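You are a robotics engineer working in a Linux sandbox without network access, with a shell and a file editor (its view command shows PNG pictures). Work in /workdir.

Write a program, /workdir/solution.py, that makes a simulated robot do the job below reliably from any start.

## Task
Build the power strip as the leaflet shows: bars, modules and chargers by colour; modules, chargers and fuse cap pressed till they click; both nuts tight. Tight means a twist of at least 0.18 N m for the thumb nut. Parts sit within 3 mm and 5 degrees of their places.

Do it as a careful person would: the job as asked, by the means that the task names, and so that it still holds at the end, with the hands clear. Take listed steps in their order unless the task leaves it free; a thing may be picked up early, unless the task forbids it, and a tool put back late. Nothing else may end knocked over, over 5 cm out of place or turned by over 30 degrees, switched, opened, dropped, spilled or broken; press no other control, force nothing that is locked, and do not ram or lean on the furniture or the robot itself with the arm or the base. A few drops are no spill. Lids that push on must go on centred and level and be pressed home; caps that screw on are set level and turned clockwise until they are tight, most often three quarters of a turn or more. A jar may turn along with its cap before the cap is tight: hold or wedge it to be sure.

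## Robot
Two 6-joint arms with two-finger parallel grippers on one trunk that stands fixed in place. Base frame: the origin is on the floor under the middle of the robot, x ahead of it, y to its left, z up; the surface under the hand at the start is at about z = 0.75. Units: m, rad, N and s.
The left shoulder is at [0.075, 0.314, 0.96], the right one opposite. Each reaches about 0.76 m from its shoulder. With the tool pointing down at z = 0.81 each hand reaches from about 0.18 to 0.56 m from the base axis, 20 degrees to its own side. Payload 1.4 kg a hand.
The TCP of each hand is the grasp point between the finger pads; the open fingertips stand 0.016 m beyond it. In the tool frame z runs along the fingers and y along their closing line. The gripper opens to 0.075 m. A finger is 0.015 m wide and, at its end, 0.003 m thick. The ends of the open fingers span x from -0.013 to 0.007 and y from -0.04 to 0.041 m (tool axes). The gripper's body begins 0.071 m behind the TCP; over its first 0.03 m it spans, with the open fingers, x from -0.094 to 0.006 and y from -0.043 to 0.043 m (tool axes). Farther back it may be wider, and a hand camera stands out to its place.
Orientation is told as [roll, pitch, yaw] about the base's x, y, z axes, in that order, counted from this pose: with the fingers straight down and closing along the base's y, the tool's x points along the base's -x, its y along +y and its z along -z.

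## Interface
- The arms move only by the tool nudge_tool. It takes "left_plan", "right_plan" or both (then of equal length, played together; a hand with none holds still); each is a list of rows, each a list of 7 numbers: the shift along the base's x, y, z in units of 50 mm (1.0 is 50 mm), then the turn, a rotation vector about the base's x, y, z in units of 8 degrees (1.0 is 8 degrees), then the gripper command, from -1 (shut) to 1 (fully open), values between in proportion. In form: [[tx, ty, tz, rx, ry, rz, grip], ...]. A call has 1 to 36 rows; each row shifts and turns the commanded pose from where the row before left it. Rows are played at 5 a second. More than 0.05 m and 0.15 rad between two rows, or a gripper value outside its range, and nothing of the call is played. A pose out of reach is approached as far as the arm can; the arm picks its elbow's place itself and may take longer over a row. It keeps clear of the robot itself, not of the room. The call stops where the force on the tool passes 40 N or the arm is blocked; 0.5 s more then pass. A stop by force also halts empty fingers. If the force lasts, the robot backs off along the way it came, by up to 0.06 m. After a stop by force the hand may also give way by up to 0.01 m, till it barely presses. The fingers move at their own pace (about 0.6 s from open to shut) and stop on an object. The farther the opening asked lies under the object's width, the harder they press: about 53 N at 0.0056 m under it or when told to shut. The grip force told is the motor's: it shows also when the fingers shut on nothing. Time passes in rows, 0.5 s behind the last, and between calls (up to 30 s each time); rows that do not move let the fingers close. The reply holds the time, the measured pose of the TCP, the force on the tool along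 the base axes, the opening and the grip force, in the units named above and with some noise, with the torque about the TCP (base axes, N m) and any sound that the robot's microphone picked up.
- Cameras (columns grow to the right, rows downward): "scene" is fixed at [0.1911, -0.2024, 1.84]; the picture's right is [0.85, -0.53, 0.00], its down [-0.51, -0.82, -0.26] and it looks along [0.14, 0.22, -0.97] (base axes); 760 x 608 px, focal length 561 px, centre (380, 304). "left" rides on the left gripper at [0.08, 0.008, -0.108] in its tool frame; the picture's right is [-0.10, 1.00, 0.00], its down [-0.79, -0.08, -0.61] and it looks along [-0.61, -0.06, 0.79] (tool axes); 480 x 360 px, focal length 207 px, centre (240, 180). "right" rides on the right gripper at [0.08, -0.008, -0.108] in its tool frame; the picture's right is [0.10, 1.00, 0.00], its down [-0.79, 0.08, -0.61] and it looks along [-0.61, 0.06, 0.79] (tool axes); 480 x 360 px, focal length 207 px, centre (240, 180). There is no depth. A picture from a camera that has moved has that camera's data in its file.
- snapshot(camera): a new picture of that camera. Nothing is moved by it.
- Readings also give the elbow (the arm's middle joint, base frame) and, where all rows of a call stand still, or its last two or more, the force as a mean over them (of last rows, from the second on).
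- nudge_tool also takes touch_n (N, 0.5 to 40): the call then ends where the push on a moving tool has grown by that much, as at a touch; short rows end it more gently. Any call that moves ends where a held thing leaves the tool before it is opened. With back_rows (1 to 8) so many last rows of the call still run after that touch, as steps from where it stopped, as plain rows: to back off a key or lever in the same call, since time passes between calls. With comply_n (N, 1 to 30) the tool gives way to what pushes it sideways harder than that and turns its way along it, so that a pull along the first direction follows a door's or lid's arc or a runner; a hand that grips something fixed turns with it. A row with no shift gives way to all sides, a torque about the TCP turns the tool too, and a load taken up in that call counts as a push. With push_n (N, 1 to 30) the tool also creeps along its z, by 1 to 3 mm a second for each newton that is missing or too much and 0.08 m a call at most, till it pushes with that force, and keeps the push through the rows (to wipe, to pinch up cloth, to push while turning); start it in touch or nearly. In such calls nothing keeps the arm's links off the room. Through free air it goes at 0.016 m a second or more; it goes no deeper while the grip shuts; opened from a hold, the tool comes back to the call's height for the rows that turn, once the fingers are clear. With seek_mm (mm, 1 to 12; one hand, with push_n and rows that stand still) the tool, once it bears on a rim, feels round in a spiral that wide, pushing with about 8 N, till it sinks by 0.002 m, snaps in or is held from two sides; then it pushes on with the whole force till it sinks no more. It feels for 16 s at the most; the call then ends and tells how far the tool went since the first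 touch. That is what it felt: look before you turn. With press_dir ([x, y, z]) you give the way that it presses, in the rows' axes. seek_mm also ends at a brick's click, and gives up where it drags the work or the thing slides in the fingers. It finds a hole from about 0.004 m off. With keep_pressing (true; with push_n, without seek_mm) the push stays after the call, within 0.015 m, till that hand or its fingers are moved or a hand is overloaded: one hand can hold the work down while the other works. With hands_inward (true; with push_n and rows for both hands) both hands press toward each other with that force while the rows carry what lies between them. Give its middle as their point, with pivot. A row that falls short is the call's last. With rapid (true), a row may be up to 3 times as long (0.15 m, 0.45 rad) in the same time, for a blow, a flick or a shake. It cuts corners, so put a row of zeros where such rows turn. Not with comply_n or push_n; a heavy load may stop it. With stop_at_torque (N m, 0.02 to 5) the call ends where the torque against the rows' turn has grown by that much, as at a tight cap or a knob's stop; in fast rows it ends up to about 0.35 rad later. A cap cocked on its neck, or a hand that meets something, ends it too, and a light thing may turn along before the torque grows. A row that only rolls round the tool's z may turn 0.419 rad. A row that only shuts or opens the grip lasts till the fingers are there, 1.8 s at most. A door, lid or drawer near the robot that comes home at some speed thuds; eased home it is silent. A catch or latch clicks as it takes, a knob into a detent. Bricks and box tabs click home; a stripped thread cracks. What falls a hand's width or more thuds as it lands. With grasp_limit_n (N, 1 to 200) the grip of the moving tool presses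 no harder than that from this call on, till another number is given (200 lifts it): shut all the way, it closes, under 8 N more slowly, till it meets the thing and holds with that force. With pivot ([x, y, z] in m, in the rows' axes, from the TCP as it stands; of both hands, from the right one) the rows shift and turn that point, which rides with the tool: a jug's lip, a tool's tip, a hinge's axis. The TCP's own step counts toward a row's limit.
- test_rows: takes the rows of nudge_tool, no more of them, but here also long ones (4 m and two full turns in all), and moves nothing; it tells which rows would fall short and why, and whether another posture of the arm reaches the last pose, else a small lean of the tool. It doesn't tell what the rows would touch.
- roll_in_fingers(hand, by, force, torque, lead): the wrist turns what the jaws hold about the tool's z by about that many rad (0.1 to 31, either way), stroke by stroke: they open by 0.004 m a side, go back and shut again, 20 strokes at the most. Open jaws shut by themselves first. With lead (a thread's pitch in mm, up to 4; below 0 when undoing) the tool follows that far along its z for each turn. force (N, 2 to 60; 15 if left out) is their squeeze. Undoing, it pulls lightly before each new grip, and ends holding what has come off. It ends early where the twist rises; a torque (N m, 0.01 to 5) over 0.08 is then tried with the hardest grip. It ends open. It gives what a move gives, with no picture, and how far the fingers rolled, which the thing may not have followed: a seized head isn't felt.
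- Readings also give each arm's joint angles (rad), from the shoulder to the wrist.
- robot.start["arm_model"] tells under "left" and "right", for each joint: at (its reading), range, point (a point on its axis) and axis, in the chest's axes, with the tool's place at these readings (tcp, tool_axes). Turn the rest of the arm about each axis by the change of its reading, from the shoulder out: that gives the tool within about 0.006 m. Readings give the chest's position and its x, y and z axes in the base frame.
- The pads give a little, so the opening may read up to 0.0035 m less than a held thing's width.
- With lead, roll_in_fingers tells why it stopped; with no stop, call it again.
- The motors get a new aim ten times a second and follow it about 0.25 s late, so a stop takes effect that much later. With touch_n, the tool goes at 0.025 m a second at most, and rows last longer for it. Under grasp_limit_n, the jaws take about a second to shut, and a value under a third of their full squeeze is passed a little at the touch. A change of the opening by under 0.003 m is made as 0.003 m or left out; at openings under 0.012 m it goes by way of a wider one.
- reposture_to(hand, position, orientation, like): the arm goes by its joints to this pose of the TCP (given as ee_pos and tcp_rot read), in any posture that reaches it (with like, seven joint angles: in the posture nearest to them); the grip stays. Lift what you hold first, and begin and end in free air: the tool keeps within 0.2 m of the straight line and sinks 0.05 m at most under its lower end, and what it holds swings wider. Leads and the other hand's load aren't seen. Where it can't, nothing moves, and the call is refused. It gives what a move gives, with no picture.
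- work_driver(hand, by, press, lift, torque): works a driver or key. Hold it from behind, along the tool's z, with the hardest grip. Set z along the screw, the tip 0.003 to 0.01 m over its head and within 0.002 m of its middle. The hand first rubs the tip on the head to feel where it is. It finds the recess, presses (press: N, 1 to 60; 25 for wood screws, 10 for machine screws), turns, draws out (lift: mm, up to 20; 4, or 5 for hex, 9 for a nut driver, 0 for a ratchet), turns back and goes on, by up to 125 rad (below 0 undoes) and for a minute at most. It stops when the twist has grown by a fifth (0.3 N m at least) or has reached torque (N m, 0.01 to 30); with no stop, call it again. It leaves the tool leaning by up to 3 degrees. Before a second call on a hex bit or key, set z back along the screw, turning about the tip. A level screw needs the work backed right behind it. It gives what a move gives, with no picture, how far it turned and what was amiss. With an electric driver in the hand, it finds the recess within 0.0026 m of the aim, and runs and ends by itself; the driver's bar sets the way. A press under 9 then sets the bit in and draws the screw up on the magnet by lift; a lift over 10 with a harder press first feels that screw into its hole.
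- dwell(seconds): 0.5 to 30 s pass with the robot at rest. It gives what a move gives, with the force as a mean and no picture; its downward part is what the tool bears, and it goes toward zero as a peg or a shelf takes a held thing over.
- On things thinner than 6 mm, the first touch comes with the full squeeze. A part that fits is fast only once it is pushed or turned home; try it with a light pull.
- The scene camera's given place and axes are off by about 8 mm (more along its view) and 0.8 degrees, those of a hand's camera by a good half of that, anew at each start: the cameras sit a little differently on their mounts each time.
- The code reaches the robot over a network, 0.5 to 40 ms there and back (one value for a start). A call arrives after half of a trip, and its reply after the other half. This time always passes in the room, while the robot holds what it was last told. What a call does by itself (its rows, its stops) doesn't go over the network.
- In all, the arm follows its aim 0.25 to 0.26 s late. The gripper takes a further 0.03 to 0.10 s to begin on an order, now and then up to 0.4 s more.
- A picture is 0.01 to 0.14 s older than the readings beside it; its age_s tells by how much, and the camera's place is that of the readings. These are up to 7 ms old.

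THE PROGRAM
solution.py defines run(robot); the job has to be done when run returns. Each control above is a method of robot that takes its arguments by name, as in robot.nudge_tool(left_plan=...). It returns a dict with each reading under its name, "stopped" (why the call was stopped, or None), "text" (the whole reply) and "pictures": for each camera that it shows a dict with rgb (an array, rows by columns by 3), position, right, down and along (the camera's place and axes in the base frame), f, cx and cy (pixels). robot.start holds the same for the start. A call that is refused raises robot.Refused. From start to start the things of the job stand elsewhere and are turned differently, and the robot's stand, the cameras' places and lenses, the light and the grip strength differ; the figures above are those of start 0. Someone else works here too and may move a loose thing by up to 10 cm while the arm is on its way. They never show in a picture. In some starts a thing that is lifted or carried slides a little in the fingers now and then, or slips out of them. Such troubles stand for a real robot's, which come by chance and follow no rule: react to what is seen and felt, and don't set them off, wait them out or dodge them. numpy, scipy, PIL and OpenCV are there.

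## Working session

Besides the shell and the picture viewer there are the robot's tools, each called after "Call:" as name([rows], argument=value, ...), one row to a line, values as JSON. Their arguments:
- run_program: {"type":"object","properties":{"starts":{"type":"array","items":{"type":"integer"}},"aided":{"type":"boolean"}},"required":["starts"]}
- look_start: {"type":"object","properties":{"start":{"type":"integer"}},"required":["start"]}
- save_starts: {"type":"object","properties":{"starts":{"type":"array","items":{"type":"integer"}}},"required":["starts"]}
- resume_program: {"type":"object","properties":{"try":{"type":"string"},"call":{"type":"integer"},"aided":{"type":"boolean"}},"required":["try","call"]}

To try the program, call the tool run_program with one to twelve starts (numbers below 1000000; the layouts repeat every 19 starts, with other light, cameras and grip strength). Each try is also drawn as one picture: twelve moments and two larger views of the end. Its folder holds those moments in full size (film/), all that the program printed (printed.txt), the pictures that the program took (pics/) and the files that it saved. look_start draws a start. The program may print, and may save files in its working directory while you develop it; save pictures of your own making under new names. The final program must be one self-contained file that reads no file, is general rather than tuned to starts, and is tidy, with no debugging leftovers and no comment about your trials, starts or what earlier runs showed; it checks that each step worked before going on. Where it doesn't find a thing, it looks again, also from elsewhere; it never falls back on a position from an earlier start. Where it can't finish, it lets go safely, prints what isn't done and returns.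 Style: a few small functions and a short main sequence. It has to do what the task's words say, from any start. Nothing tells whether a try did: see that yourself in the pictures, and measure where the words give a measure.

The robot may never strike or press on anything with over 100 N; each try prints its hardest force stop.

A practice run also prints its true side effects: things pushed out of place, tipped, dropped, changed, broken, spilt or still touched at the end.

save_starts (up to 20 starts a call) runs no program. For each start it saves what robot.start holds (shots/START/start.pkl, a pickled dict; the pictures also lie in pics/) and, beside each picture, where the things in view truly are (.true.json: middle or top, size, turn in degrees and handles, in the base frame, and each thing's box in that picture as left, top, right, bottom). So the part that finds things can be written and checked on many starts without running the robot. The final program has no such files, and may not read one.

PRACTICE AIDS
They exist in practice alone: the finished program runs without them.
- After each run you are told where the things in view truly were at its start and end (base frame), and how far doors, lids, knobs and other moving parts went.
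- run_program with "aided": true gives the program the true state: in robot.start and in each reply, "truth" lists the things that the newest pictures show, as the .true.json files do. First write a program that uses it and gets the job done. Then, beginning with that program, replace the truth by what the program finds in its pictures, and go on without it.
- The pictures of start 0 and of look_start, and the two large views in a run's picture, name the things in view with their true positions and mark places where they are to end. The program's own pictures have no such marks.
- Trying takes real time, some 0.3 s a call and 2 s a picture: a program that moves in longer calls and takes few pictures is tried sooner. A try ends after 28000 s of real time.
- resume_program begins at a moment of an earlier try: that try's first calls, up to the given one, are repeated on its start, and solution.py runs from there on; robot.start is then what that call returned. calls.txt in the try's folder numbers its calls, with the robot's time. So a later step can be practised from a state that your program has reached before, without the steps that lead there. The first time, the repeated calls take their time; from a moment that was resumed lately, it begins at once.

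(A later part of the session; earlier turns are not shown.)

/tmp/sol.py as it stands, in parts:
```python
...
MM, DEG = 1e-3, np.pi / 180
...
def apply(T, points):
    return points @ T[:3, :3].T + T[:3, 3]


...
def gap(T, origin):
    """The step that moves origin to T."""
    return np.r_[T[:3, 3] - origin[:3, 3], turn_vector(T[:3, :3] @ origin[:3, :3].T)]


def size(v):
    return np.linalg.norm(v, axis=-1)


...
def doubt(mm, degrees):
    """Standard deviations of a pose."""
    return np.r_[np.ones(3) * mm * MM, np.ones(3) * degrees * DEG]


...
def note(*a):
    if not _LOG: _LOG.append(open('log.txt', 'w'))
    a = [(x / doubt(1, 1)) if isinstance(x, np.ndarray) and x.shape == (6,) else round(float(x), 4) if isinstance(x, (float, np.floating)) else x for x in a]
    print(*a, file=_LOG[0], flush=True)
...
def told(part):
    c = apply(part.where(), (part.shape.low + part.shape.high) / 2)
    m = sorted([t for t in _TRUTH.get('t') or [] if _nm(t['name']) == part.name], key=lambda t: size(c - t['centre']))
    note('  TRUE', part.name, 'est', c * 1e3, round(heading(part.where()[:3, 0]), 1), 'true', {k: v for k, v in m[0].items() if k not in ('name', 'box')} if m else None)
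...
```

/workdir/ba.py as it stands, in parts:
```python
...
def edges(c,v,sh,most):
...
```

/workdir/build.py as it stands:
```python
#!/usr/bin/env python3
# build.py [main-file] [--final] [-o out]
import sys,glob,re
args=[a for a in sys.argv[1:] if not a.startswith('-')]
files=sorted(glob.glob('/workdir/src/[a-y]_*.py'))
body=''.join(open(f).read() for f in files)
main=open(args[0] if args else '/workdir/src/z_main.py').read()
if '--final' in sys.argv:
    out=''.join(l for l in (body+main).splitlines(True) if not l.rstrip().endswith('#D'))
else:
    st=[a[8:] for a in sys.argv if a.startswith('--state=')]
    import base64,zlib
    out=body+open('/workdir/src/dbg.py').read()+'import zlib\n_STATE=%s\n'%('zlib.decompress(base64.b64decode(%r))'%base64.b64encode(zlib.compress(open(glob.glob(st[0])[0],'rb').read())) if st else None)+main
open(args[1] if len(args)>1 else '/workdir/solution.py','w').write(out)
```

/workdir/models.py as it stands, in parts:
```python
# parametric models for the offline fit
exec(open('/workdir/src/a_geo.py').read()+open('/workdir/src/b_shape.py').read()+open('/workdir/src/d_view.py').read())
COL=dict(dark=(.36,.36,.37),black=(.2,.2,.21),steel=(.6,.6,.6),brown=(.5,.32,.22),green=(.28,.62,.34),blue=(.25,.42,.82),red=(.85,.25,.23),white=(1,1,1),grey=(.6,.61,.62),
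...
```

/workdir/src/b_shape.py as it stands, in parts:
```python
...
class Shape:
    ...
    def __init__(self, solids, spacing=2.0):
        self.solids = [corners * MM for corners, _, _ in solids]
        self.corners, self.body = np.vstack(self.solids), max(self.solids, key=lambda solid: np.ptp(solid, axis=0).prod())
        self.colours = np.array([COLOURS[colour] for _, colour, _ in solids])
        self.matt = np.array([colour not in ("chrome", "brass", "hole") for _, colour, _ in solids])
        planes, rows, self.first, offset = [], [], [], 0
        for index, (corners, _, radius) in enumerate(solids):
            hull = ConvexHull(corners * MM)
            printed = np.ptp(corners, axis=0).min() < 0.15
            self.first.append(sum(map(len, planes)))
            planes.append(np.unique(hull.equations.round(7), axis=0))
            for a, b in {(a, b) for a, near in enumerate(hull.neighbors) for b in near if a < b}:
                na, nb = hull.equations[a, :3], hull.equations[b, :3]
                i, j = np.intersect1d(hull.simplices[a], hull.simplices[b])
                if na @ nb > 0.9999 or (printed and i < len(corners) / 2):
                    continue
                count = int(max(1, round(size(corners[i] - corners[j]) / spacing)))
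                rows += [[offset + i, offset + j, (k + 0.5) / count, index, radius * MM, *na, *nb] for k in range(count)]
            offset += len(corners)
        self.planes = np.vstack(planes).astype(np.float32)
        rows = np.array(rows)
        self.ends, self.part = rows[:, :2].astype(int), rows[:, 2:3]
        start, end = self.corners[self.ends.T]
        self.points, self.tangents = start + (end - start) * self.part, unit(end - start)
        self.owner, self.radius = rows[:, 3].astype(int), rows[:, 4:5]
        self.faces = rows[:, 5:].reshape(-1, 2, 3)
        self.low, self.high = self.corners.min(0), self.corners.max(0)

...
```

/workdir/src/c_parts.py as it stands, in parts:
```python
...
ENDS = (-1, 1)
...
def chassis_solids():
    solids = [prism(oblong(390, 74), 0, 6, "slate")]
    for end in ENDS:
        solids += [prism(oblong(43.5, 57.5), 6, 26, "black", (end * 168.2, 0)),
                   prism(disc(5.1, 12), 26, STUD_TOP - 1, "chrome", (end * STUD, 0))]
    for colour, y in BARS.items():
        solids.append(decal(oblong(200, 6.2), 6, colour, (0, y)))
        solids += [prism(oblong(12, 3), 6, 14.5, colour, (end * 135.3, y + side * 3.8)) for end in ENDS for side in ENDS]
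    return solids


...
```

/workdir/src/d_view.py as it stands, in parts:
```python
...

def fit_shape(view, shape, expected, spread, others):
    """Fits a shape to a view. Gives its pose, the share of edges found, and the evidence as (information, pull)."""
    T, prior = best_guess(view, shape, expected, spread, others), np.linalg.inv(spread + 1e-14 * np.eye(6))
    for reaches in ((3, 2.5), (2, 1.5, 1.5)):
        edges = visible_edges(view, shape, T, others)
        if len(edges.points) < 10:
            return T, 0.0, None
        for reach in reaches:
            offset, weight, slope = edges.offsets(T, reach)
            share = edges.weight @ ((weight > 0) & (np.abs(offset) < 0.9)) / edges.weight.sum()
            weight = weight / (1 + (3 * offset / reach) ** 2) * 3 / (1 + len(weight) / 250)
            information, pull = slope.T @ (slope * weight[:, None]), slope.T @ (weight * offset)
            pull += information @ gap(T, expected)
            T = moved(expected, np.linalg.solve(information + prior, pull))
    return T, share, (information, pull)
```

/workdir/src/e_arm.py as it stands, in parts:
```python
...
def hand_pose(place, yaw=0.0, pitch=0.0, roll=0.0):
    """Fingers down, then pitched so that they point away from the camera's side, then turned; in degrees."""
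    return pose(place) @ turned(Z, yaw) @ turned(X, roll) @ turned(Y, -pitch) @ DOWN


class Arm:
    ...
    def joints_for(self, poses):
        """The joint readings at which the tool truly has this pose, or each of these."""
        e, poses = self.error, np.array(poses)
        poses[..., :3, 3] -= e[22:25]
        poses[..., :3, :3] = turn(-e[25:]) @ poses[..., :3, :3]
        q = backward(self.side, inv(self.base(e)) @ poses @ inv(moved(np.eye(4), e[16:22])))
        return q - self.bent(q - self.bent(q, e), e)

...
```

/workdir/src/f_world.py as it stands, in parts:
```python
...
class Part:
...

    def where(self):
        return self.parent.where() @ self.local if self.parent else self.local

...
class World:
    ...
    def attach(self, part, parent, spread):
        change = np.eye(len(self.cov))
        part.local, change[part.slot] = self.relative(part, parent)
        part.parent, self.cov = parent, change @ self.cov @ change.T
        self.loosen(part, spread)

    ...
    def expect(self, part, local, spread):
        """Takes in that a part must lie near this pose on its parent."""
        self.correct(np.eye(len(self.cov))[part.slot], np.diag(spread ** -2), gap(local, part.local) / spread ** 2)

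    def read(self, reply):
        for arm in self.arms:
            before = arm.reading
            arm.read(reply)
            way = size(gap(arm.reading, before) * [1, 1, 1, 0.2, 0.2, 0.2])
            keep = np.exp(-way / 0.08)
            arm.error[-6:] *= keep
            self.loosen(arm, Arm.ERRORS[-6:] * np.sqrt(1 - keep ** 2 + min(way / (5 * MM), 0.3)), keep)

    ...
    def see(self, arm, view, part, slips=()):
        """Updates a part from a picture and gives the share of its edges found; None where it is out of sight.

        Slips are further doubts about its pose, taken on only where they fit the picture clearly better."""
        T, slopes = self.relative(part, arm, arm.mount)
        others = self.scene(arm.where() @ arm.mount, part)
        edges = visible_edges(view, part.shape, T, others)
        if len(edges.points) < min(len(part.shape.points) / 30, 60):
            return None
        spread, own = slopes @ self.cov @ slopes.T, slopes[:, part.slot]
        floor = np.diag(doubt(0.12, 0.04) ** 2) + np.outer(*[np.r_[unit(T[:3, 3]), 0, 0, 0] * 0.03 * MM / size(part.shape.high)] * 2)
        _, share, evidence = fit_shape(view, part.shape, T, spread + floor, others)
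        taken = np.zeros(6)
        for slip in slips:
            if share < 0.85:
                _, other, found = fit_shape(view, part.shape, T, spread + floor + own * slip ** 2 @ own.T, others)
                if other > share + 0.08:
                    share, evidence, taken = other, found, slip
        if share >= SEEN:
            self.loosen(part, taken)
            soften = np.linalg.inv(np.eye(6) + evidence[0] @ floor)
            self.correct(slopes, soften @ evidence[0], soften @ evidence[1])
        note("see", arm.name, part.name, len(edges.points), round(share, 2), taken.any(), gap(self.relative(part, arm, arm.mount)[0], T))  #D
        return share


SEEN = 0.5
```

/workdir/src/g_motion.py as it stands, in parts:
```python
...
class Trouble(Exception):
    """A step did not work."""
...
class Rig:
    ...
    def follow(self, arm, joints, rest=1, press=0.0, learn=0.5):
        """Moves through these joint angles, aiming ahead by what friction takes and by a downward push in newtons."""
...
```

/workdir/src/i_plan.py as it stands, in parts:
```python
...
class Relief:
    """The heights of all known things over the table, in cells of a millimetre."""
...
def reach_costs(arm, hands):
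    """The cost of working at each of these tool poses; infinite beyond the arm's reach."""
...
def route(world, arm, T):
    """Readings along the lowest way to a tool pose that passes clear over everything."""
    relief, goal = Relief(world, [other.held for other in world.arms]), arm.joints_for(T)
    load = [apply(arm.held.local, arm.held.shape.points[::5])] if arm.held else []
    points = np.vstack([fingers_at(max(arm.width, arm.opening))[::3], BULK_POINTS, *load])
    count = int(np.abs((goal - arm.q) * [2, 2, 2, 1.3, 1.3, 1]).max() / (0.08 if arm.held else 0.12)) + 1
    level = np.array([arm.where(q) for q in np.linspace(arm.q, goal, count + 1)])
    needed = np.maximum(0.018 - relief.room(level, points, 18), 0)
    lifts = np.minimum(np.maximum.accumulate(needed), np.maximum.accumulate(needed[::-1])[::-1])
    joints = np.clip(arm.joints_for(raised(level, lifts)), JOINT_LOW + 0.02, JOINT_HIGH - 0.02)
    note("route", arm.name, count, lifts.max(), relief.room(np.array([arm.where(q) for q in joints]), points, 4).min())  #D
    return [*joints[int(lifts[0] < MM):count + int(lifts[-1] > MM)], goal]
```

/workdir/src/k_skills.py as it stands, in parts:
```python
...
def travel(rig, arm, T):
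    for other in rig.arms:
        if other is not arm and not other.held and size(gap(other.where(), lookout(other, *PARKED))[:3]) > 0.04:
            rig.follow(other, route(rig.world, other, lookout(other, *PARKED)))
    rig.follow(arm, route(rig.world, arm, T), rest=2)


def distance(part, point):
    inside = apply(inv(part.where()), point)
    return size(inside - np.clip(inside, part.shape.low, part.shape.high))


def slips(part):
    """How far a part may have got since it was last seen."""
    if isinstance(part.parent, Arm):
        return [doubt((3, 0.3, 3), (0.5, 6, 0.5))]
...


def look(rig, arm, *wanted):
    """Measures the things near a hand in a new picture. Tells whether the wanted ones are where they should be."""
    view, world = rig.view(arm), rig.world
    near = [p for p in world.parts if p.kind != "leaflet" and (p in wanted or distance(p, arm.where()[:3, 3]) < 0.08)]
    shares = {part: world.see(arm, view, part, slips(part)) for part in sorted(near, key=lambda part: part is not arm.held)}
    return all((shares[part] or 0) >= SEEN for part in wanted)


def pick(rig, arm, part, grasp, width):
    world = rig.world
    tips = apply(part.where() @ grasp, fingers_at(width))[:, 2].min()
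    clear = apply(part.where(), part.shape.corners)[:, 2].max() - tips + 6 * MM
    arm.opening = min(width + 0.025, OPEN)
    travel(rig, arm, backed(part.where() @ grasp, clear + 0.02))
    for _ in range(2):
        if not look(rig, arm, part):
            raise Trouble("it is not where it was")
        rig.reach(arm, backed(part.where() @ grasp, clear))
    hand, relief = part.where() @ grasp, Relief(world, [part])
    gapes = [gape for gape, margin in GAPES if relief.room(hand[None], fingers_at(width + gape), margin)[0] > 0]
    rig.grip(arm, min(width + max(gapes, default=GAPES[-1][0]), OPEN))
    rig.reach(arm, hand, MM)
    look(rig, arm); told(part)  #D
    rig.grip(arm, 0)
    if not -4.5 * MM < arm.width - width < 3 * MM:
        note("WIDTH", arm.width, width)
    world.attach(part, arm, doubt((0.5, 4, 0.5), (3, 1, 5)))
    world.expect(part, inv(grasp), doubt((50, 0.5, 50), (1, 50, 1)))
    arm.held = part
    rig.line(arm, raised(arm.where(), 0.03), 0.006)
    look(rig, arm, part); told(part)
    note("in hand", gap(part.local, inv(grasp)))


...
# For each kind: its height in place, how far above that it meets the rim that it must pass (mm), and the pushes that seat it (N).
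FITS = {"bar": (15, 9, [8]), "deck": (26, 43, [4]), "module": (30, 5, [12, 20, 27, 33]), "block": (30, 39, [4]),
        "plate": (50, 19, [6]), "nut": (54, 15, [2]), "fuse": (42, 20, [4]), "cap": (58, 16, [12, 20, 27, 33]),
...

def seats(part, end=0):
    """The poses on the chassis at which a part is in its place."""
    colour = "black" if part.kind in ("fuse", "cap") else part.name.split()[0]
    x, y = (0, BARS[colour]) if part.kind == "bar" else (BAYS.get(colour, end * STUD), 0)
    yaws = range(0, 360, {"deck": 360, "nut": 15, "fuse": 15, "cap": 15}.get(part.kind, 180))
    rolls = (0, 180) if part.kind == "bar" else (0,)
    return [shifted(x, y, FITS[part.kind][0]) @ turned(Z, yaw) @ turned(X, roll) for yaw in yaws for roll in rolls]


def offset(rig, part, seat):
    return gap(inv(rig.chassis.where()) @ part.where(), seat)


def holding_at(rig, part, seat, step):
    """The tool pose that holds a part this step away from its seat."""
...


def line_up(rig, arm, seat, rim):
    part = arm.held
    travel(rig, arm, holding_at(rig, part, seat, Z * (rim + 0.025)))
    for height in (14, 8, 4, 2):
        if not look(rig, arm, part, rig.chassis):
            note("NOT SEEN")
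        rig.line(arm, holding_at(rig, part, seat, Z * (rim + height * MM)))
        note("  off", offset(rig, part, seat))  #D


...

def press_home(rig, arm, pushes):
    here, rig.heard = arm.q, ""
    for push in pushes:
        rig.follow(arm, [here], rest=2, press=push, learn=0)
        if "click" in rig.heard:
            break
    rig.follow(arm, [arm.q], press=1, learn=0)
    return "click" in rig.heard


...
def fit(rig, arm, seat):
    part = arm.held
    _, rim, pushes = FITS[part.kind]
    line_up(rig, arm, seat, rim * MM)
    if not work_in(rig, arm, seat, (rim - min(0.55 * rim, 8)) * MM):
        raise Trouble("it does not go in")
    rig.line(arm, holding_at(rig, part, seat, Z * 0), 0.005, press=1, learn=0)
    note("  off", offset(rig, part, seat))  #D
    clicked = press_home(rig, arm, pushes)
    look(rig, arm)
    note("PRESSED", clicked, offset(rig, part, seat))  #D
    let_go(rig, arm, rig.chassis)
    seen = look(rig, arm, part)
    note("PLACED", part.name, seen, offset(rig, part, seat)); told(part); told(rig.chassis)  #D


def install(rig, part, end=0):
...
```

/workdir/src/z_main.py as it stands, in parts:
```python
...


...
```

```bash
cd /workdir; ./lg 015 "^see|shot|^#.*w [0-9.]*$|^route|KEEP|miss" 200
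```

```text
===== brown bar
way brown bar 3.1648 [(0, 280, 3)] 4 2
 TRUE brown bar est [499.2 165.2 760.2] 93.0 true {[0.496, 0.162, 0.761], 'yaw': -87.0, 'tilt': 0}
 TRUE brown bar est [496.8 165.8 787. ] 92.7 true {[0.494, 0.163, 0.787], 'yaw': -87.0, 'tilt': 1}
in hand [ 0.2 -0.1 -0.8 -0.1 -0.1 0.2]
 off [-1.1 -2.1 21.2 0.1 0.3 -0.4]
 off [-0.1 0.2 17.7 -0.2 -0.1 0.1]
 off [-0. 0.7 14. 0.1 -0. -0. ]
 off [ 0.6 0.4 11.7 0.1 -0.1 0. ]
 off [ 0.1 -0.3 6.8 -0.2 0.1 -0. ] [0. 0. 0.]
 off [-0.2 -0.3 3.4 -0.2 0.2 0.1] [-0. 0. 0.]
 off [-0.2 -0.1 2.3 -0.2 0.2 -0. ]
PRESSED False [ 0.6 -0.3 2.1 -0.9 0.6 0. ]
PLACED brown bar True [ 0.5 -0.5 2.6 -1.2 0.2 0. ]
 TRUE brown bar est [370.3 -29.1 767.7] 93.1 true {[0.369, -0.031, 0.767], 'yaw': -87.0, 'tilt': 0}
 TRUE chassis est [389.7 -27.5 784. ] -86.9 true {[0.388, -0.029, 0.784], 'yaw': -87.0, 'tilt': 0}
===== green bar
way green bar 3.7506 [(0, 280, 3)] 4 3
 TRUE green bar est [531.8 166.6 761.7] 93.1 true {[0.529, 0.164, 0.761], 'yaw': -87.0, 'tilt': 0}
 TRUE green bar est [531.5 166.2 788.6] 92.9 true {[0.529, 0.163, 0.788], 'yaw': -87.0, 'tilt': 0}
in hand [-0.3 0.2 -0.6 0.2 0.2 0.2]
 off [ 0.5 -0.6 23.6 0.1 -0. -0.5]
 off [ 2. -0.4 20.2 -0.1 -0.1 0. ]
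 off [ 2.1 0.8 16.9 0.1 -0.2 -0.2]
 off [-0. 0.4 16. 0.4 -0. 0.1]
 off [-0.2 0.1 16. 0.2 -0. -0.1] [0. 0. 0.]
 off [-0.2 0.1 15.9 0.2 -0. -0.1] [-0. 0. 0.]
 off [-0.3 0.2 15.9 0.3 -0. 0. ] [ 0. -0.3 0.7]
 off [-0.2 -0. 15.8 0.2 -0. -0. ] [ 0.3 0.4 -1.4]
 off [-0.7 0.7 17. 0.5 0. -0.1] [-0.6 -0.1 -2.1]
 off [-0.3 0.2 16.5 0.4 -0. 0. ] [ 0.6 -0.4 0.6]
 off [-0.4 0.5 16.7 0.4 -0. 0. ] [-0.2 0.8 3.1]
 off [-0.4 0.2 16.6 0.4 -0. 0. ] [-0.4 -0.8 1.1]
 off [-0.3 0.3 16.7 0.2 0.1 -0.1] [ 0.9 0.3 -3.1]
 off [-0.5 0.7 17. 0.2 0.1 -0. ] [-0.9 0.4 -3. ]
 off [-0.5 0.2 16.9 0.2 0.1 0. ] [ 0.4 -1. 1.8]
 off [ 0.3 0.3 17.1 -0.1 0.3 0.1] [0.3 1.1 4.4]
 off [-0. 0.1 17.8 0.2 -0. 0.1] [-1. -0.6 0.5]
 off [-0. 0.2 17.1 0.2 0.1 -0. ] [ 1.2 -0.3 -4.5]
 off [-0.3 0.1 17.1 0.2 0.1 0. ] [-0.7 1. -3.1]
 off [ 0.4 -0.4 16.8 0.1 0.1 0.1] [-0.2 -1.3 3.2]
 off [ 0.5 0.2 17.4 -0.1 0.3 0.3] [1. 0.9 5. ]
 off [ 0.2 0.5 17.8 0.2 0. 0.1] [-1.4 0.1 -0.6]
 off [ 0.3 0.4 17.5 0.3 0. -0. ] [ 1. -1. -5.7]
 off [ 0.1 0.5 17.5 0.3 0. -0. ] [-0.1 1.5 -2.5]
 off [ 0.5 -0.1 17.9 0.4 -0. 0.2] [-1. -1.2 4.7]
 off [ 0.6 -0.3 17.5 0.3 -0. 0.2] [1.6 0.2 5.2]
 off [ 0.1 -0.1 17.4 0.5 -0.2 -0. ] [-1.3 0.9 -2.1]
 off [ 0.6 -0.5 17.7 0.4 -0.2 -0.1] [ 0.4 -1.6 -6.6]
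 off [ 0.9 -0.1 17.9 0.5 -0.1 -0.2] [ 0.8 1.5 -1.4]
 off [ 0.4 -0.6 18.1 0.7 -0.4 -0.1] [-1.6 -0.5 6.1]
 off [ 0.8 -0.5 17.5 0.7 -0.3 0. ] [ 1.6 -0.7 4.8]
 off [ 0.4 -0.3 17.6 0.4 -0.3 -0.1] [-0.7 1.6 -3.7]
 off [-0.1 -1. 18.1 0.5 -0.4 -0.4] [-0.6 -1.7 -7. ]
 off [ 0.1 -0.7 17.9 0.1 -0.3 -0.2] [1.6 0.9 0. ]
 off [-0.2 0.2 18.6 0.2 -0.1 0.1] [-1.8 0.5 7.3]
 off [ 0.1 -0.5 18.2 0.1 -0.2 0. ] [ 1. -1.6 3.9]
 off [ 0.3 0.3 18.3 -0.3 0.1 -0.4] [ 0.3 1.9 -5.4]
 off [-2.5 -0.3 17.5 0.2 0.2 -0.2] [-1.6 -1.2 -7. ]
 off [-2.1 -0.8 12.5 -0.1 1. -0. ] [ 2. -0.2 1.7]
 off [-2.3 -0. 12.2 0.1 1. 0.2] [-1.4 1.5 8.2]
 off [-1.8 -0.4 12.2 0.1 1.1 0.3] [ 0. -2.1 2.6]
 off [-1. 0.1 12.1 -0.1 1.1 -0. ] [ 1.4 1.6 -7. ]
 off [-0.7 0.1 12.5 -0.1 1. -0.2] [-2.1 -0.2 -6.5]
 off [-0.5 -0.1 12.2 -0.1 1. 0.1] [ 1.7 -1.3 3.6]
```

```bash
cd /workdir && export OMP_NUM_THREADS=1 OPENBLAS_NUM_THREADS=1; ./lg 015 "shot" 200 | sed -n '/===== green/,$p' | sed -n '28,75p;130,160p'; python3 sh.py 015 -13 -9 -1 -s 1.3 -k 3
```

```text
#91 140.0 l 2 {'grasp_limit_n': 200} at [531.6 166.8 772.2] lag [-0.6 -0.8 -1.5] F [ 1.1 -0.5 -0.1] w 2.1
#92 141.9 l 7 at [530.7 166.3 799.4] lag [ 1.5 -1.1 6.8] F [-3.8 1.9 -0.1] w 2.1
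see left green bar 91 0.9 False [ 0.2 0.1 -0.1 0.1 -0.2 0. ]
see left blue bar 386 0.67 False [-0.7 0.4 -0.3 -0. -0.1 -0.1]
 TRUE green bar est [531.5 166.2 788.6] 92.9 true {[0.529, 0.163, 0.788], 'yaw': -87.0, 'tilt': 0}
in hand [-0.3 0.2 -0.6 0.2 0.2 0.2]
route left 13 0.0061 0.018
#94 146.0 l 16 at [386.5 -26. 808.8] lag [-0. -1.6 0.2] F [ 0.5 -0.8 -0.7] w 2.1
see left green bar 101 0.89 False [-0. 0.4 -0.4 0.7 -0.4 -0.2]
see left chassis 500 0.96 False [ 0.7 0.1 0.2 -0.1 0.1 -0.1]
see left brown bar 137 0.99 False [ 0.4 0.3 -0.1 0.3 1.2 1. ]
#96 147.3 l 2 at [388.9 -27.5 798.5] lag [ 1.4 1.4 -2.5] F [ 0.6 0.3 -0.6] w 2.1
 off [ 0.5 -0.6 23.6 0.1 -0. -0.5]
see left green bar 102 0.9 False [-0. 0.5 -0.4 0.6 -0.5 -0.2]
see left chassis 446 0.95 False [ 0.3 -0.1 0.5 0.1 0. 0. ]
see left brown bar 208 0.85 False [0.2 0.2 0.1 0.2 0.2 0.2]
#98 148.5 l 2 at [389.2 -28.7 794.4] lag [ 1.1 0.5 -0.6] F [0.3 0.1 0.2] w 2.1
 off [ 2. -0.4 20.2 -0.1 -0.1 0. ]
see left green bar 102 0.89 False [-0. 0.4 -0.3 0.5 -0.4 -0.2]
see left chassis 435 0.92 False [-0.6 0.1 0.1 -0. -0.1 -0. ]
see left brown bar 211 0.84 False [ 0.1 0.2 -0.1 0.1 -0. 0. ]
#100 149.8 l 2 at [390.3 -28.6 790.6] lag [ 0.9 1.8 -2.3] F [ 0.6 -0.8 1.8] w 2.1
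 off [ 2.1 0.8 16.9 0.1 -0.2 -0.2]
see left green bar 103 0.91 False [-0. 0.3 -0.2 0.4 -0.3 -0.2]
see left chassis 427 0.91 False [ 0. 0.2 0. 0. -0.1 -0. ]
see left brown bar 209 0.83 False [ 0.1 0.3 -0.1 0.1 -0. -0. ]
#102 151.0 l 2 at [389.7 -26.4 789.4] lag [ 0.8 0.8 -5.4] F [ 1.2 -0.9 2.7] w 2.1
 off [-0. 0.4 16. 0.4 -0. 0.1]
see left green bar 104 0.93 False [-0. 0.3 -0.2 0.3 -0.3 -0.2]
see left chassis 427 0.89 False [-0.2 0.2 0.4 -0.1 -0. -0.1]
see left brown bar 194 0.88 False [ 0.1 0.3 -0.1 0.2 -0. 0. ]
#104 152.3 l 2 at [389.4 -26.1 789. ] lag [ -2.2 1.8 -11.6] F [ 0.9 -1.2 5.2] w 2.1
 off [-0.2 0.1 16. 0.2 -0. -0.1] [0. 0. 0.]
#105 153.2 l 2 at [389.4 -26.1 788.9] lag [ -2.1 1. -12.7] F [-0.1 -0.8 4.2] w 2.1
 off [-0.2 0.1 15.9 0.2 -0. -0.1] [-0. 0. 0.]
#106 154.1 l 2 at [389.5 -26. 788.9] lag [ -2.5 0.2 -12.9] F [ 0.1 -1.3 4.9] w 2.1
 off [-0.3 0.2 15.9 0.3 -0. 0. ] [ 0. -0.3 0.7]
#107 155.1 l 2 at [389.3 -26.1 788.8] lag [ -1.9 1.1 -12.6] F [-0.4 1.1 2.7] w 2.1
 off [-0.2 -0. 15.8 0.2 -0. -0. ] [ 0.3 0.4 -1.4]
see left green bar 105 0.91 False [ 0. 0.2 -0.2 0.2 -0.2 -0.2]
see left chassis 426 0.89 False [-0.6 0. 0.8 -0.1 -0.1 -0.1]
see left brown bar 194 0.9 False [ 0.1 0.3 -0.1 0.1 -0.1 -0. ]
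#109 156.3 l 2 at [390. -25.4 789.7] lag [ -2.2 0.6 -10.4] F [ 0.7 -1.6 5.5] w 2.1
 off [-0.7 0.7 17. 0.5 0. -0.1] [-0.6 -0.1 -2.1]
#110 157.2 l 2 at [389.5 -25.9 789.3] lag [ -4. -0.2 -12.3] F [-0.7 2. 4.2] w 2.1
 off [-0.3 0.2 16.5 0.4 -0. 0. ] [ 0.6 -0.4 0.6]
#111 158.2 l 2 at [389.7 -25.8 789.5] lag [ -2.8 0.4 -12.9] F [-1.3 0.9 1.8] w 2.1
 off [-0.4 0.5 16.7 0.4 -0. 0. ] [-0.2 0.8 3.1]
 off [ 0.8 -0.5 17.5 0.7 -0.3 0. ] [ 1.6 -0.7 4.8]
#137 179.4 l 2 at [389. -26.2 789.1] lag [ -2.6 2.2 -12.8] F [-0.6 1.2 3. ] w 2.1
 off [ 0.4 -0.3 17.6 0.4 -0.3 -0.1] [-0.7 1.6 -3.7]
see left green bar 109 0.88 False [ 0. 0.2 -0.1 0.1 -0. -0. ]
see left chassis 429 0.9 False [ 0.2 -0.2 0.3 -0. 0. -0.1]
see left brown bar 164 0.96 False [ 0. 0.2 -0.1 0.1 -0. 0. ]
#139 180.7 l 2 at [388.2 -25.7 789.4] lag [ -5.5 4.2 -14.4] F [-0.6 -0.4 3.4] w 2.1
 off [-0.1 -1. 18.1 0.5 -0.4 -0.4] [-0.6 -1.7 -7. ]
#140 181.6 l 2 at [388.6 -25.9 789.3] lag [ -2.1 0.8 -12.5] F [-1.4 2.4 3.8] w 2.1
 off [ 0.1 -0.7 17.9 0.1 -0.3 -0.2] [1.6 0.9 0. ]
#141 182.5 l 2 at [389.5 -25.6 789.9] lag [ -1.4 4.1 -13.2] F [ 1. -2.7 4.9] w 2.1
 off [-0.2 0.2 18.6 0.2 -0.1 0.1] [-1.8 0.5 7.3]
#142 183.5 l 2 at [388.8 -25.9 789.6] lag [ -3.4 1.1 -12.3] F [-0.1 0.3 3.2] w 2.1
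 off [ 0.1 -0.5 18.2 0.1 -0.2 0. ] [ 1. -1.6 3.9]
see left green bar 109 0.9 False [-0. 0.2 -0.1 0. -0.2 -0.2]
see left chassis 429 0.9 False [ 0. 0.1 -0.1 -0. 0. -0.1]
see left brown bar 165 0.93 False [ 0. 0.2 -0.1 0.1 -0. 0. ]
#144 184.8 l 2 at [389.6 -26.1 789.5] lag [ 0.1 1.7 -12.6] F [-1.1 0.8 2.9] w 2.1
 off [ 0.3 0.3 18.3 -0.3 0.1 -0.4] [ 0.3 1.9 -5.4]
#145 185.7 l 2 at [388.9 -23.3 788.7] lag [-2.3 -0. -8.7] F [-0.6 1. 1.1] w 2.1
 off [-2.5 -0.3 17.5 0.2 0.2 -0.2] [-1.6 -1.2 -7. ]
#146 186.6 l 2 at [388.4 -23.8 783.6] lag [-2.1 -3.1 -7.8] F [0.1 1. 1.2] w 2.1
 off [-2.1 -0.8 12.5 -0.1 1. -0. ] [ 2. -0.2 1.7]
#147 187.6 l 2 at [389.2 -23.6 783.4] lag [-0.3 -3.1 -9.6] F [-1.3 1.4 1.9] w 2.1
 off [-2.3 -0. 12.2 0.1 1. 0.2] [-1.4 1.5 8.2]
see left green bar 108 0.97 False [ 0. 0.1 -0.1 0.1 -0.1 -0.1]
see left chassis 421 0.9 False [-0. 0.2 0.3 -0.1 -0. -0. ]
see left brown bar 162 0.95 False [ 0.1 0.2 -0.1 0.1 -0.1 -0. ]
#149 188.8 l 2 at [388.8 -24. 783.2] lag [-2.5 -4.6 -9.6] F [0.5 1.5 3.8] w 2.1
 off [-1.8 -0.4 12.2 0.1 1.1 0.3] [ 0. -2.1 2.6]
#150 189.7 l 2 at [389.3 -24.8 783.1] lag [ -0.4 -4.3 -13.8] F [-1.2 2.5 2.8] w 2.1
```

View /workdir/v/a.png

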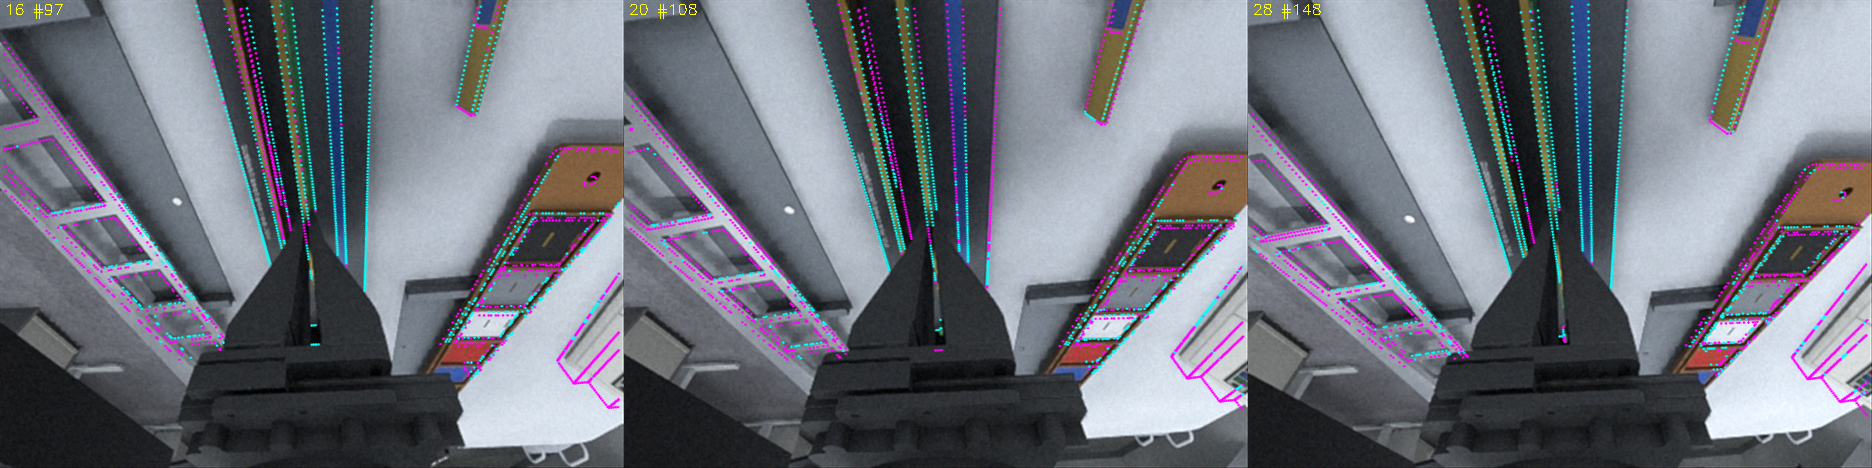

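```bash
cd /workdir && python3 - <<'EOF'
p='/workdir/src/k_skills.py'; s=open(p).read()
a=s.index('def look('); b=s.index('def pick(')
s=s[:a]+'''def look(rig, arm, *wanted):
    """Measures the things near a hand in a new picture. Tells whether the wanted ones are where they should be."""
    view, world = rig.view(arm), rig.world
    near = [p for p in world.parts if p.kind != "leaflet" and (p in wanted or distance(p, arm.where()[:3, 3]) < 0.08)]
    shares = {part: world.see(arm, view, part, slips(part)) for part in sorted(near, key=lambda part: part is not arm.held)}
    return all((shares[part] or 0) >= SEEN for part in wanted)


'''+s[b:]
a=s.index('def line_up'); b=s.index('def press_home')
s=s[:a]+'''def post_watcher(rig, arm):
    """Brings a free hand's camera over the end of the chassis that is on its side."""
    end = max(apply(rig.chassis.where(), np.outer(ENDS, X) * 0.22), key=lambda point: point[1] * arm.side)
    posts = np.array([hand_pose([end[0] + 0.02 - pitch * 2 * MM, end[1], 0.89], -10 * arm.side, pitch) for pitch in (5, 15, 25, 35)])
    travel(rig, arm, posts[reach_costs(arm, posts).argmin()])
    return arm


def work_in(rig, arm, eyes, seat, rim, depth):
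    """Lowers the held part to this depth over its seat; where it lands on a rim, it hops to a new spot, ever farther out."""
    part, misses, blocked = arm.held, 0, False
    while misses < 25:
        for eye in eyes:
            look(rig, eye, part, rig.chassis)
        height = offset(rig, part, seat)[2]
        if height < depth:
            return True
        aside = 0.3 * MM * np.sqrt(max(misses - 2, 0)) * np.array([np.cos(2.4 * misses), np.sin(2.4 * misses)])
        drop = max(4 * MM, 0.6 * (height - rim))
        levels = height + np.r_[np.array([6, 6, 3, 0] * blocked) * MM, -drop / 2, -drop]
        rig.follow(arm, arm.joints_for([holding_at(rig, part, seat, [*aside, level]) for level in levels]),
                   learn=0.6 if height - drop > rim + 2 * MM else np.array([0.7, 0.7, 0, 0, 0, 0.7]))
        blocked = bool(offset(rig, part, seat)[2] > height - MM)
        misses += blocked
        note("  off", round(height * 1e3, 1), offset(rig, part, seat), aside * 1e3, blocked, arm.force)  #D
    return False


'''+s[b:]
a=s.index('    _, rim, pushes = FITS'); b=s.index('        raise Trouble("it does not go in")')
s=s[:a]+'''    _, rim, depth, pushes = FITS[part.kind]
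    travel(rig, arm, holding_at(rig, part, seat, Z * (rim + 25) * MM))
    eyes = [arm] + [post_watcher(rig, other) for other in rig.arms if other is not arm and part.long]
    if not work_in(rig, arm, eyes, seat, rim * MM, depth * MM):
'''+s[b:]
a=s.index('FITS = {'); b=s.index('def seats')
s=s[:a]+'''CLICK = [12, 20, 27, 33]
FITS = {"bar": (17, 18, 3, [5]), "deck": (26, 43, 32, [4]), "module": (30, 5, 2.5, CLICK), "block": (30, 39, 31, [4]),
        "plate": (50, 19, 3, [6]), "nut": (54, 15, 11, [2]), "fuse": (42, 20, 14, [4]), "cap": (58, 16, 3, CLICK),
        "charger": (58, 16, 12, CLICK)}


'''+s[b:]
open(p,'w').write(s)
p='/workdir/src/i_plan.py'; s=open(p).read()
s=s.replace("Relief(world, [other.held for other in world.arms])","Relief(world, [arm.held])")
open(p,'w').write(s)
p='/workdir/src/f_world.py'; s=open(p).read()
s=s.replace('''            before = arm.reading
            arm.read(reply)
            way = size(gap(arm.reading, before) * [1, 1, 1, 0.2, 0.2, 0.2])''','''            before, force = arm.reading, arm.force
            arm.read(reply)
            way = size(gap(arm.reading, before) * [1, 1, 1, 0.2, 0.2, 0.2]) + abs(arm.force[2] - force[2]) * MM''')
open(p,'w').write(s)
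p='/workdir/src/c_parts.py'; s=open(p).read()
s=s.replace("6, 14.5, colour","6, 17, colour")
open(p,'w').write(s)
EOF
python3 build.py src/z_main.py '--state=runs/015_start21/state_*brown*'; ls runs/015_start21/
```

```text
calls.txt
film
film.png
log.txt
pics
printed.txt
shots.pkl
solution.py
state_77_brown_bar.pkl
```

Call:
resume_program(try="015_start21", call=77, aided=true)

```text
start 21: the program crashed; ended at 228 s after 115 calls; force stops 0; side effects: rail bar green is still touched; picture: runs/016_start21/film.png
truly, at the start (base frame, m): strip chassis middle [0.388, -0.029, 0.784], turned -87.0 degrees; brown bus bar middle [0.496, 0.162, 0.761], turned -87.0 degrees; green bus bar middle [0.529, 0.164, 0.761], turned -87.0 degrees; blue bus bar middle [0.463, 0.16, 0.761], turned -87.0 degrees; module deck middle [0.541, -0.195, 0.766], turned -94.0 degrees; face plate middle [0.253, -0.08, 0.764], turned -82.0 degrees; end block middle [0.358, -0.256, 0.761], turned -93.0 degrees; end block middle [0.331, -0.453, 0.76], turned 4.0 degrees; cartridge fuse middle [0.398, 0.307, 0.769], turned -87.0 degrees; fuse module middle [0.246, 0.267, 0.766], turned -74.0 degrees; lamp module middle [0.314, 0.272, 0.765], turned -81.0 degrees; white socket module middle [0.227, 0.366, 0.764], turned 22.0 degrees; red socket module middle [0.399, 0.227, 0.764], turned -87.0 degrees; blue socket module middle [0.248, 0.178, 0.764], turned 59.0 degrees; usb module middle [0.414, 0.467, 0.764], turned 73.0 degrees; thumb nut middle [0.296, -0.369, 0.758], turned -33.0 degrees
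truly, at the end (base frame, m): strip chassis middle [0.388, -0.029, 0.784], turned -87.0 degrees; brown bus bar middle [0.369, -0.031, 0.767], turned -87.0 degrees; green bus bar middle [0.388, -0.03, 0.767], turned -87.0 degrees; blue bus bar middle [0.463, 0.16, 0.761], turned -87.0 degrees; module deck middle [0.541, -0.195, 0.766], turned -94.0 degrees; face plate middle [0.253, -0.08, 0.764], turned -82.0 degrees; end block middle [0.358, -0.256, 0.761], turned -93.0 degrees; end block middle [0.331, -0.453, 0.76], turned 4.0 degrees; lamp module middle [0.314, 0.272, 0.765], turned -81.0 degrees; white socket module middle [0.227, 0.366, 0.764], turned 22.0 degrees; red socket module middle [0.399, 0.227, 0.764], turned -87.0 degrees; blue socket module middle [0.248, 0.178, 0.764], turned 59.0 degrees; usb module middle [0.414, 0.467, 0.764], turned 73.0 degrees; thumb nut middle [0.296, -0.369, 0.758], turned -33.0 degrees; thumb nut middle [0.438, -0.291, 0.758], turned -173.0 degrees; fuse cap middle [0.571, 0.257, 0.762], turned 107.0 degrees
Traceback (most recent call last):
  File "solution.py", line 1430, in run
    install(rig, part, (1 if ORDER[i - 1] != name else -1) if name == "end block" else 0)
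    ~~~~~~~^^^^^^^^^^^^^^^^^^^^^^^^^^^^^^^^^^^^^^^^^^^^^^^^^^^^^^^^^^^^^^^^^^^^^^^^^^^^^^
  File "solution.py", line 1361, in install
    fit(rig, arm, places[goal])
    ~~~^^^^^^^^^^^^^^^^^^^^^^^^
  File "solution.py", line 1346, in fit
    raise Trouble("it does not go in")
<run_path>.Trouble: it does not go in
```

```bash
cd /workdir; ./lg 016 "^see|shot|^#.*w [0-9.]*$|^route|KEEP|miss|TRUE chassis" 200 | head -230
```

```text
===== green bar
way green bar 3.7605 [(0, 280, 3)] 4 3
 TRUE green bar est [531.8 166.6 761.6] 93.1 true {[0.529, 0.164, 0.761], 'yaw': -87.0, 'tilt': 0}
 TRUE green bar est [532.9 166.1 789.6] 92.6 true {[0.53, 0.164, 0.788], 'yaw': -87.0, 'tilt': 0}
in hand [-0.3 0.2 -1.1 0.2 0.3 0.1]
 off 43.5 [ 0.7 -0.4 27.2 0.1 -0.4 0.3] [0. 0.] False [-1.2 0.8 -0.3]
 off 27.5 [ 1.1 0.1 22.3 0. -0.3 -0.2] [0. 0.] False [ 0.2 0.7 -0.2]
 off 22.5 [-0.5 -0.2 18.1 -0. 0.3 0.1] [0. 0.] False [-1.5 1.1 -0.7]
 off 18.5 [ 1.3 1. 17. 0.1 -0.2 -0.1] [0. 0.] False [-0.2 -0.2 0.2]
 off 17.6 [-0.1 0.3 15.2 -0. 0.1 -0. ] [0. 0.] False [-0.3 -0.8 -0.2]
 off 15.2 [-0.4 0.1 11.7 -0.1 0. -0. ] [0. 0.] False [ 0.9 -0.2 -1.5]
 off 12.2 [-0.5 -0. 9.5 -0.1 -0. -0.1] [0. 0.] False [ 0.5 0.3 -0.7]
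 off 9.8 [-1. -0.5 5.7 -0.1 0.2 0.1] [0. 0.] False [-0.9 2.5 -0.4]
 off 5.9 [-0.3 0.1 3.7 -0.2 0. 0.1] [0. 0.] False [ 2.8 -2.4 1.8]
 off 3.5 [-0.2 -0.7 3.2 -0.4 0.3 0.1] [0. 0.] True [-1.2 0.8 -0.1]
 off 3.8 [-0.6 0.3 3.8 -0.1 0.3 -0.1] [-0. 0.] True [-1.3 0.9 -0.1]
 off 4.1 [ 0.2 -0.3 3.6 -0.3 0.1 -0. ] [ 0. -0.] True [-1. 0.8 1. ]
 off 3.9 [ 0.3 0.2 4. -0.3 0.3 -0.1] [0.2 0.2] True [-1.9 0.9 0.3]
 off 4.2 [ 0.3 -0.1 4.1 -0.4 0.3 -0.1] [-0.4 -0.1] True [-1.1 1.7 -0.3]
 off 4.3 [ 0.4 0. 4.1 -0.5 0.4 0.2] [ 0.4 -0.3] True [-2.7 3.9 0.8]
 off 4.3 [-0.9 -0. 4.4 -0.3 0.5 -0.2] [-0.2 0.6] True [0.4 0. 2.7]
 off 4.6 [ 0.5 -0.6 4.4 -0.6 0.4 0.2] [-0.3 -0.6] True [-0.2 -0.2 0.4]
 off 4.9 [ 1. 0.4 5.1 -0.7 0.6 -0.2] [0.7 0.3] True [-1.3 2.1 0.8]
 off 5.0 [-0.7 -0.6 5.4 -0.5 0.5 -0.1] [-0.7 0.3] True [-0.9 -0.4 -0.2]
 off 5.6 [-0.4 -0.4 5.2 -0.7 0.6 0. ] [ 0.4 -0.8] True [-0.9 0.8 -0.6]
 off 5.3 [ 0.4 0.2 4.9 -0.8 0.6 -0.1] [0.3 0.9] True [-2.2 0.5 1.1]
 off 5.4 [-0.8 -0.4 5.8 -0.6 0.7 -0. ] [-0.8 -0.5] True [-1.6 -0.4 1. ]
 off 5.6 [ 0.3 -0.7 5.1 -0.7 0.7 0. ] [ 1. -0.2] True [-0.8 1.6 0.7]
 off 5.5 [ 0.5 0.1 5.7 -0.8 0.7 -0.2] [-0.6 0.8] True [-0.3 -0.8 3.8]
 off 5.8 [ 0.1 -0.6 5.7 -0.7 0.7 0.2] [-0.1 -1.1] True [-0.6 -0.4 -0.6]
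 off 5.9 [ 1.5 0.3 5.9 -1. 0.8 -0.1] [0.9 0.7] True [-2.4 2.5 1.4]
 off 6.0 [-0.5 -1.1 5.7 -1. 0.8 -0.1] [-1.2 0. ] True [ 0.5 -2.1 5.4]
 off 6.1 [-0.8 -0.6 6.2 -1. 0.8 0. ] [ 0.9 -0.8] True [ 0.1 -0.5 3.3]
 off 6.2 [ 0.3 0.7 6.3 -1. 0.9 -0.1] [-0.1 1.2] True [-0.6 -0.1 0.6]
 off 6.4 [-1. -0.7 6.3 -0.7 0.8 0.1] [-0.8 -1. ] True [ 1. -0.6 3.7]
 off 6.4 [ 0.3 -0.3 6.5 -1. 0.9 0.1] [1.3 0.2] True [-2.5 1.4 0.6]
 off 6.6 [-0.2 -0.1 6.3 -1. 0.8 -0.2] [-1.1 0.8] True [-0.9 -0.2 3.8]
 off 6.6 [ 0.2 -0.9 6.5 -1. 0.9 0.2] [ 0.3 -1.3] True [-1.1 1.5 2.2]
 off 6.7 [ 1.7 0.2 6.8 -1.4 0.8 -0.2] [0.7 1.2] True [-2.4 1.9 3.4]
```

```bash
cd /workdir && export OMP_NUM_THREADS=1 OPENBLAS_NUM_THREADS=1; python3 - <<'EOF'
p='/workdir/src/d_view.py'; s=open(p).read()
s=s.replace('''            weight = weight / (1 + (3 * offset / reach) ** 2) * 3 / (1 + len(weight) / 250)
            information, pull = slope.T @ (slope * weight[:, None]), slope.T @ (weight * offset)
            pull += information @ gap(T, expected)
''','''            information, pull = weigh(shape.lines[edges.index], 4 * weight / (1 + (3 * offset / reach) ** 2), slope, offset)
            pull += information @ gap(T, expected)
''')
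s=s.replace('''def fit_shape(''','''def weigh(lines, weight, slope, offset):
    """Least-squares sums for edge points, where each straight line may show a quarter of a pixel off as a whole."""
    rows, members = np.c_[slope, offset], (np.unique(lines)[:, None] == lines) * weight
    sums = members @ rows
    total = rows.T @ (rows * weight[:, None]) - sums.T @ (sums / (members.sum(1, keepdims=True) + 16))
    return total[:6, :6], total[:6, 6]


def fit_shape(''')
open(p,'w').write(s)
p='/workdir/src/b_shape.py'; s=open(p).read()
s=s.replace('''        self.faces = rows[:, 5:].reshape(-1, 2, 3)''','''        self.faces, self.lines = rows[:, 5:].reshape(-1, 2, 3), self.ends @ [len(self.corners), 1]''')
open(p,'w').write(s)
p='/workdir/src/f_world.py'; s=open(p).read()
s=s.replace('''        if share >= SEEN:
            self.loosen''','''        if share >= SEEN and (part.measured_in is not arm or taken.any()):
            part.measured_in = arm if part.parent is arm else part.measured_in
            self.loosen''')
s=s.replace('''    def where(self):
        return self.parent''','''    measured_in = None

    def where(self):
        return self.parent''')
s=s.replace("part.parent, self.cov = parent, change","part.parent, part.measured_in, self.cov = parent, None, change")
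open(p,'w').write(s)
p='/workdir/src/k_skills.py'; s=open(p).read()
s=s.replace('''told(part); told(rig.chassis)  #D
''','''told(part); told(rig.chassis)  #D
    rig.world.expect(part, seat, doubt((1, 0.5, 0.2), (0.3, 0.3, 1)))
''')
s=s.replace('"bar": (17, 18, 3, [5])','"bar": (17, 18, 4, [5])')
open(p,'w').write(s)
EOF
python3 sh.py 016 19 18 -s 1.6; python3 build.py src/z_main.py '--state=runs/015_start21/state_*brown*'
```

```text
(no output)
```

View /workdir/v/a.png

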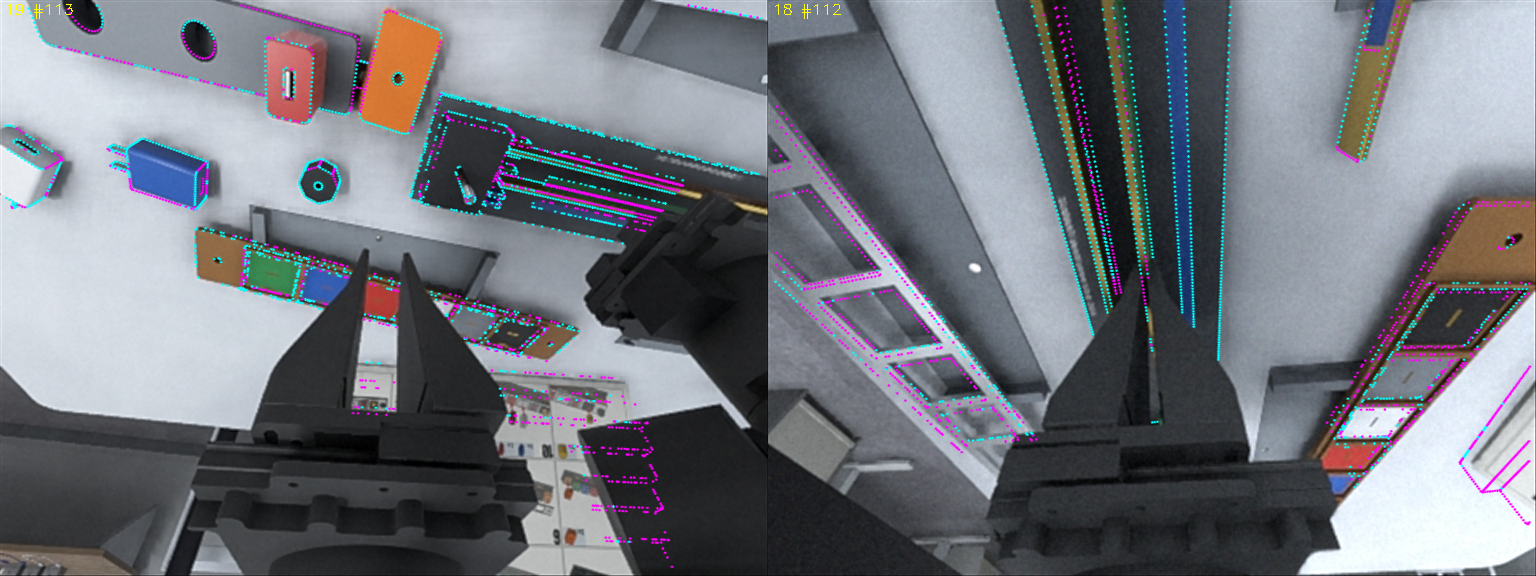

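Call:
resume_program(try="015_start21", call=77, aided=true)

```text
start 21: the program crashed; ended at 635 s after 444 calls; force stops 0; side effects: rail usb is still touched; picture: runs/017_start21/film.png
truly, at the start (base frame, m): strip chassis middle [0.388, -0.029, 0.784], turned -87.0 degrees; brown bus bar middle [0.496, 0.162, 0.761], turned -87.0 degrees; green bus bar middle [0.529, 0.164, 0.761], turned -87.0 degrees; blue bus bar middle [0.463, 0.16, 0.761], turned -87.0 degrees; module deck middle [0.541, -0.195, 0.766], turned -94.0 degrees; face plate middle [0.253, -0.08, 0.764], turned -82.0 degrees; end block middle [0.358, -0.256, 0.761], turned -93.0 degrees; end block middle [0.331, -0.453, 0.76], turned 4.0 degrees; cartridge fuse middle [0.398, 0.307, 0.769], turned -87.0 degrees; fuse module middle [0.246, 0.267, 0.766], turned -74.0 degrees; lamp module middle [0.314, 0.272, 0.765], turned -81.0 degrees; white socket module middle [0.227, 0.366, 0.764], turned 22.0 degrees; red socket module middle [0.399, 0.227, 0.764], turned -87.0 degrees; blue socket module middle [0.248, 0.178, 0.764], turned 59.0 degrees; usb module middle [0.414, 0.467, 0.764], turned 73.0 degrees; thumb nut middle [0.296, -0.369, 0.758], turned -33.0 degrees
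truly, at the end (base frame, m): strip chassis middle [0.388, -0.03, 0.784], turned -87.0 degrees; brown bus bar middle [0.369, -0.031, 0.767], turned -87.0 degrees; module deck middle [0.387, -0.03, 0.782], turned -87.0 degrees; face plate middle [0.253, -0.08, 0.764], turned -82.0 degrees; end block middle [0.358, -0.256, 0.761], turned -93.0 degrees; end block middle [0.331, -0.453, 0.76], turned 4.0 degrees; fuse module middle [0.381, 0.094, 0.799], turned -87.0 degrees; red socket module middle [0.389, -0.055, 0.797], turned -87.0 degrees; blue socket module middle [0.391, -0.105, 0.797], turned 94.0 degrees; usb module middle [0.395, -0.158, 0.801], turned -87.0 degrees; thumb nut middle [0.296, -0.369, 0.758], turned -33.0 degrees; thumb nut middle [0.438, -0.291, 0.758], turned -173.0 degrees; fuse cap middle [0.571, 0.257, 0.762], turned 107.0 degrees; white test charger middle [0.492, -0.507, 0.761], turned -33.0 degrees; red test charger middle [0.367, -0.307, 0.784], turned -87.0 degrees; blue test charger middle [0.46, -0.405, 0.761], turned -97.0 degrees
Traceback (most recent call last):
  File "solution.py", line 1441, in run
    install(rig, part, (1 if ORDER[i - 1] != name else -1) if name == "end block" else 0)
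    ~~~~~~~^^^^^^^^^^^^^^^^^^^^^^^^^^^^^^^^^^^^^^^^^^^^^^^^^^^^^^^^^^^^^^^^^^^^^^^^^^^^^^
  File "solution.py", line 1372, in install
    fit(rig, arm, places[goal])
    ~~~^^^^^^^^^^^^^^^^^^^^^^^^
  File "solution.py", line 1356, in fit
    raise Trouble("it does not go in")
<run_path>.Trouble: it does not go in
```

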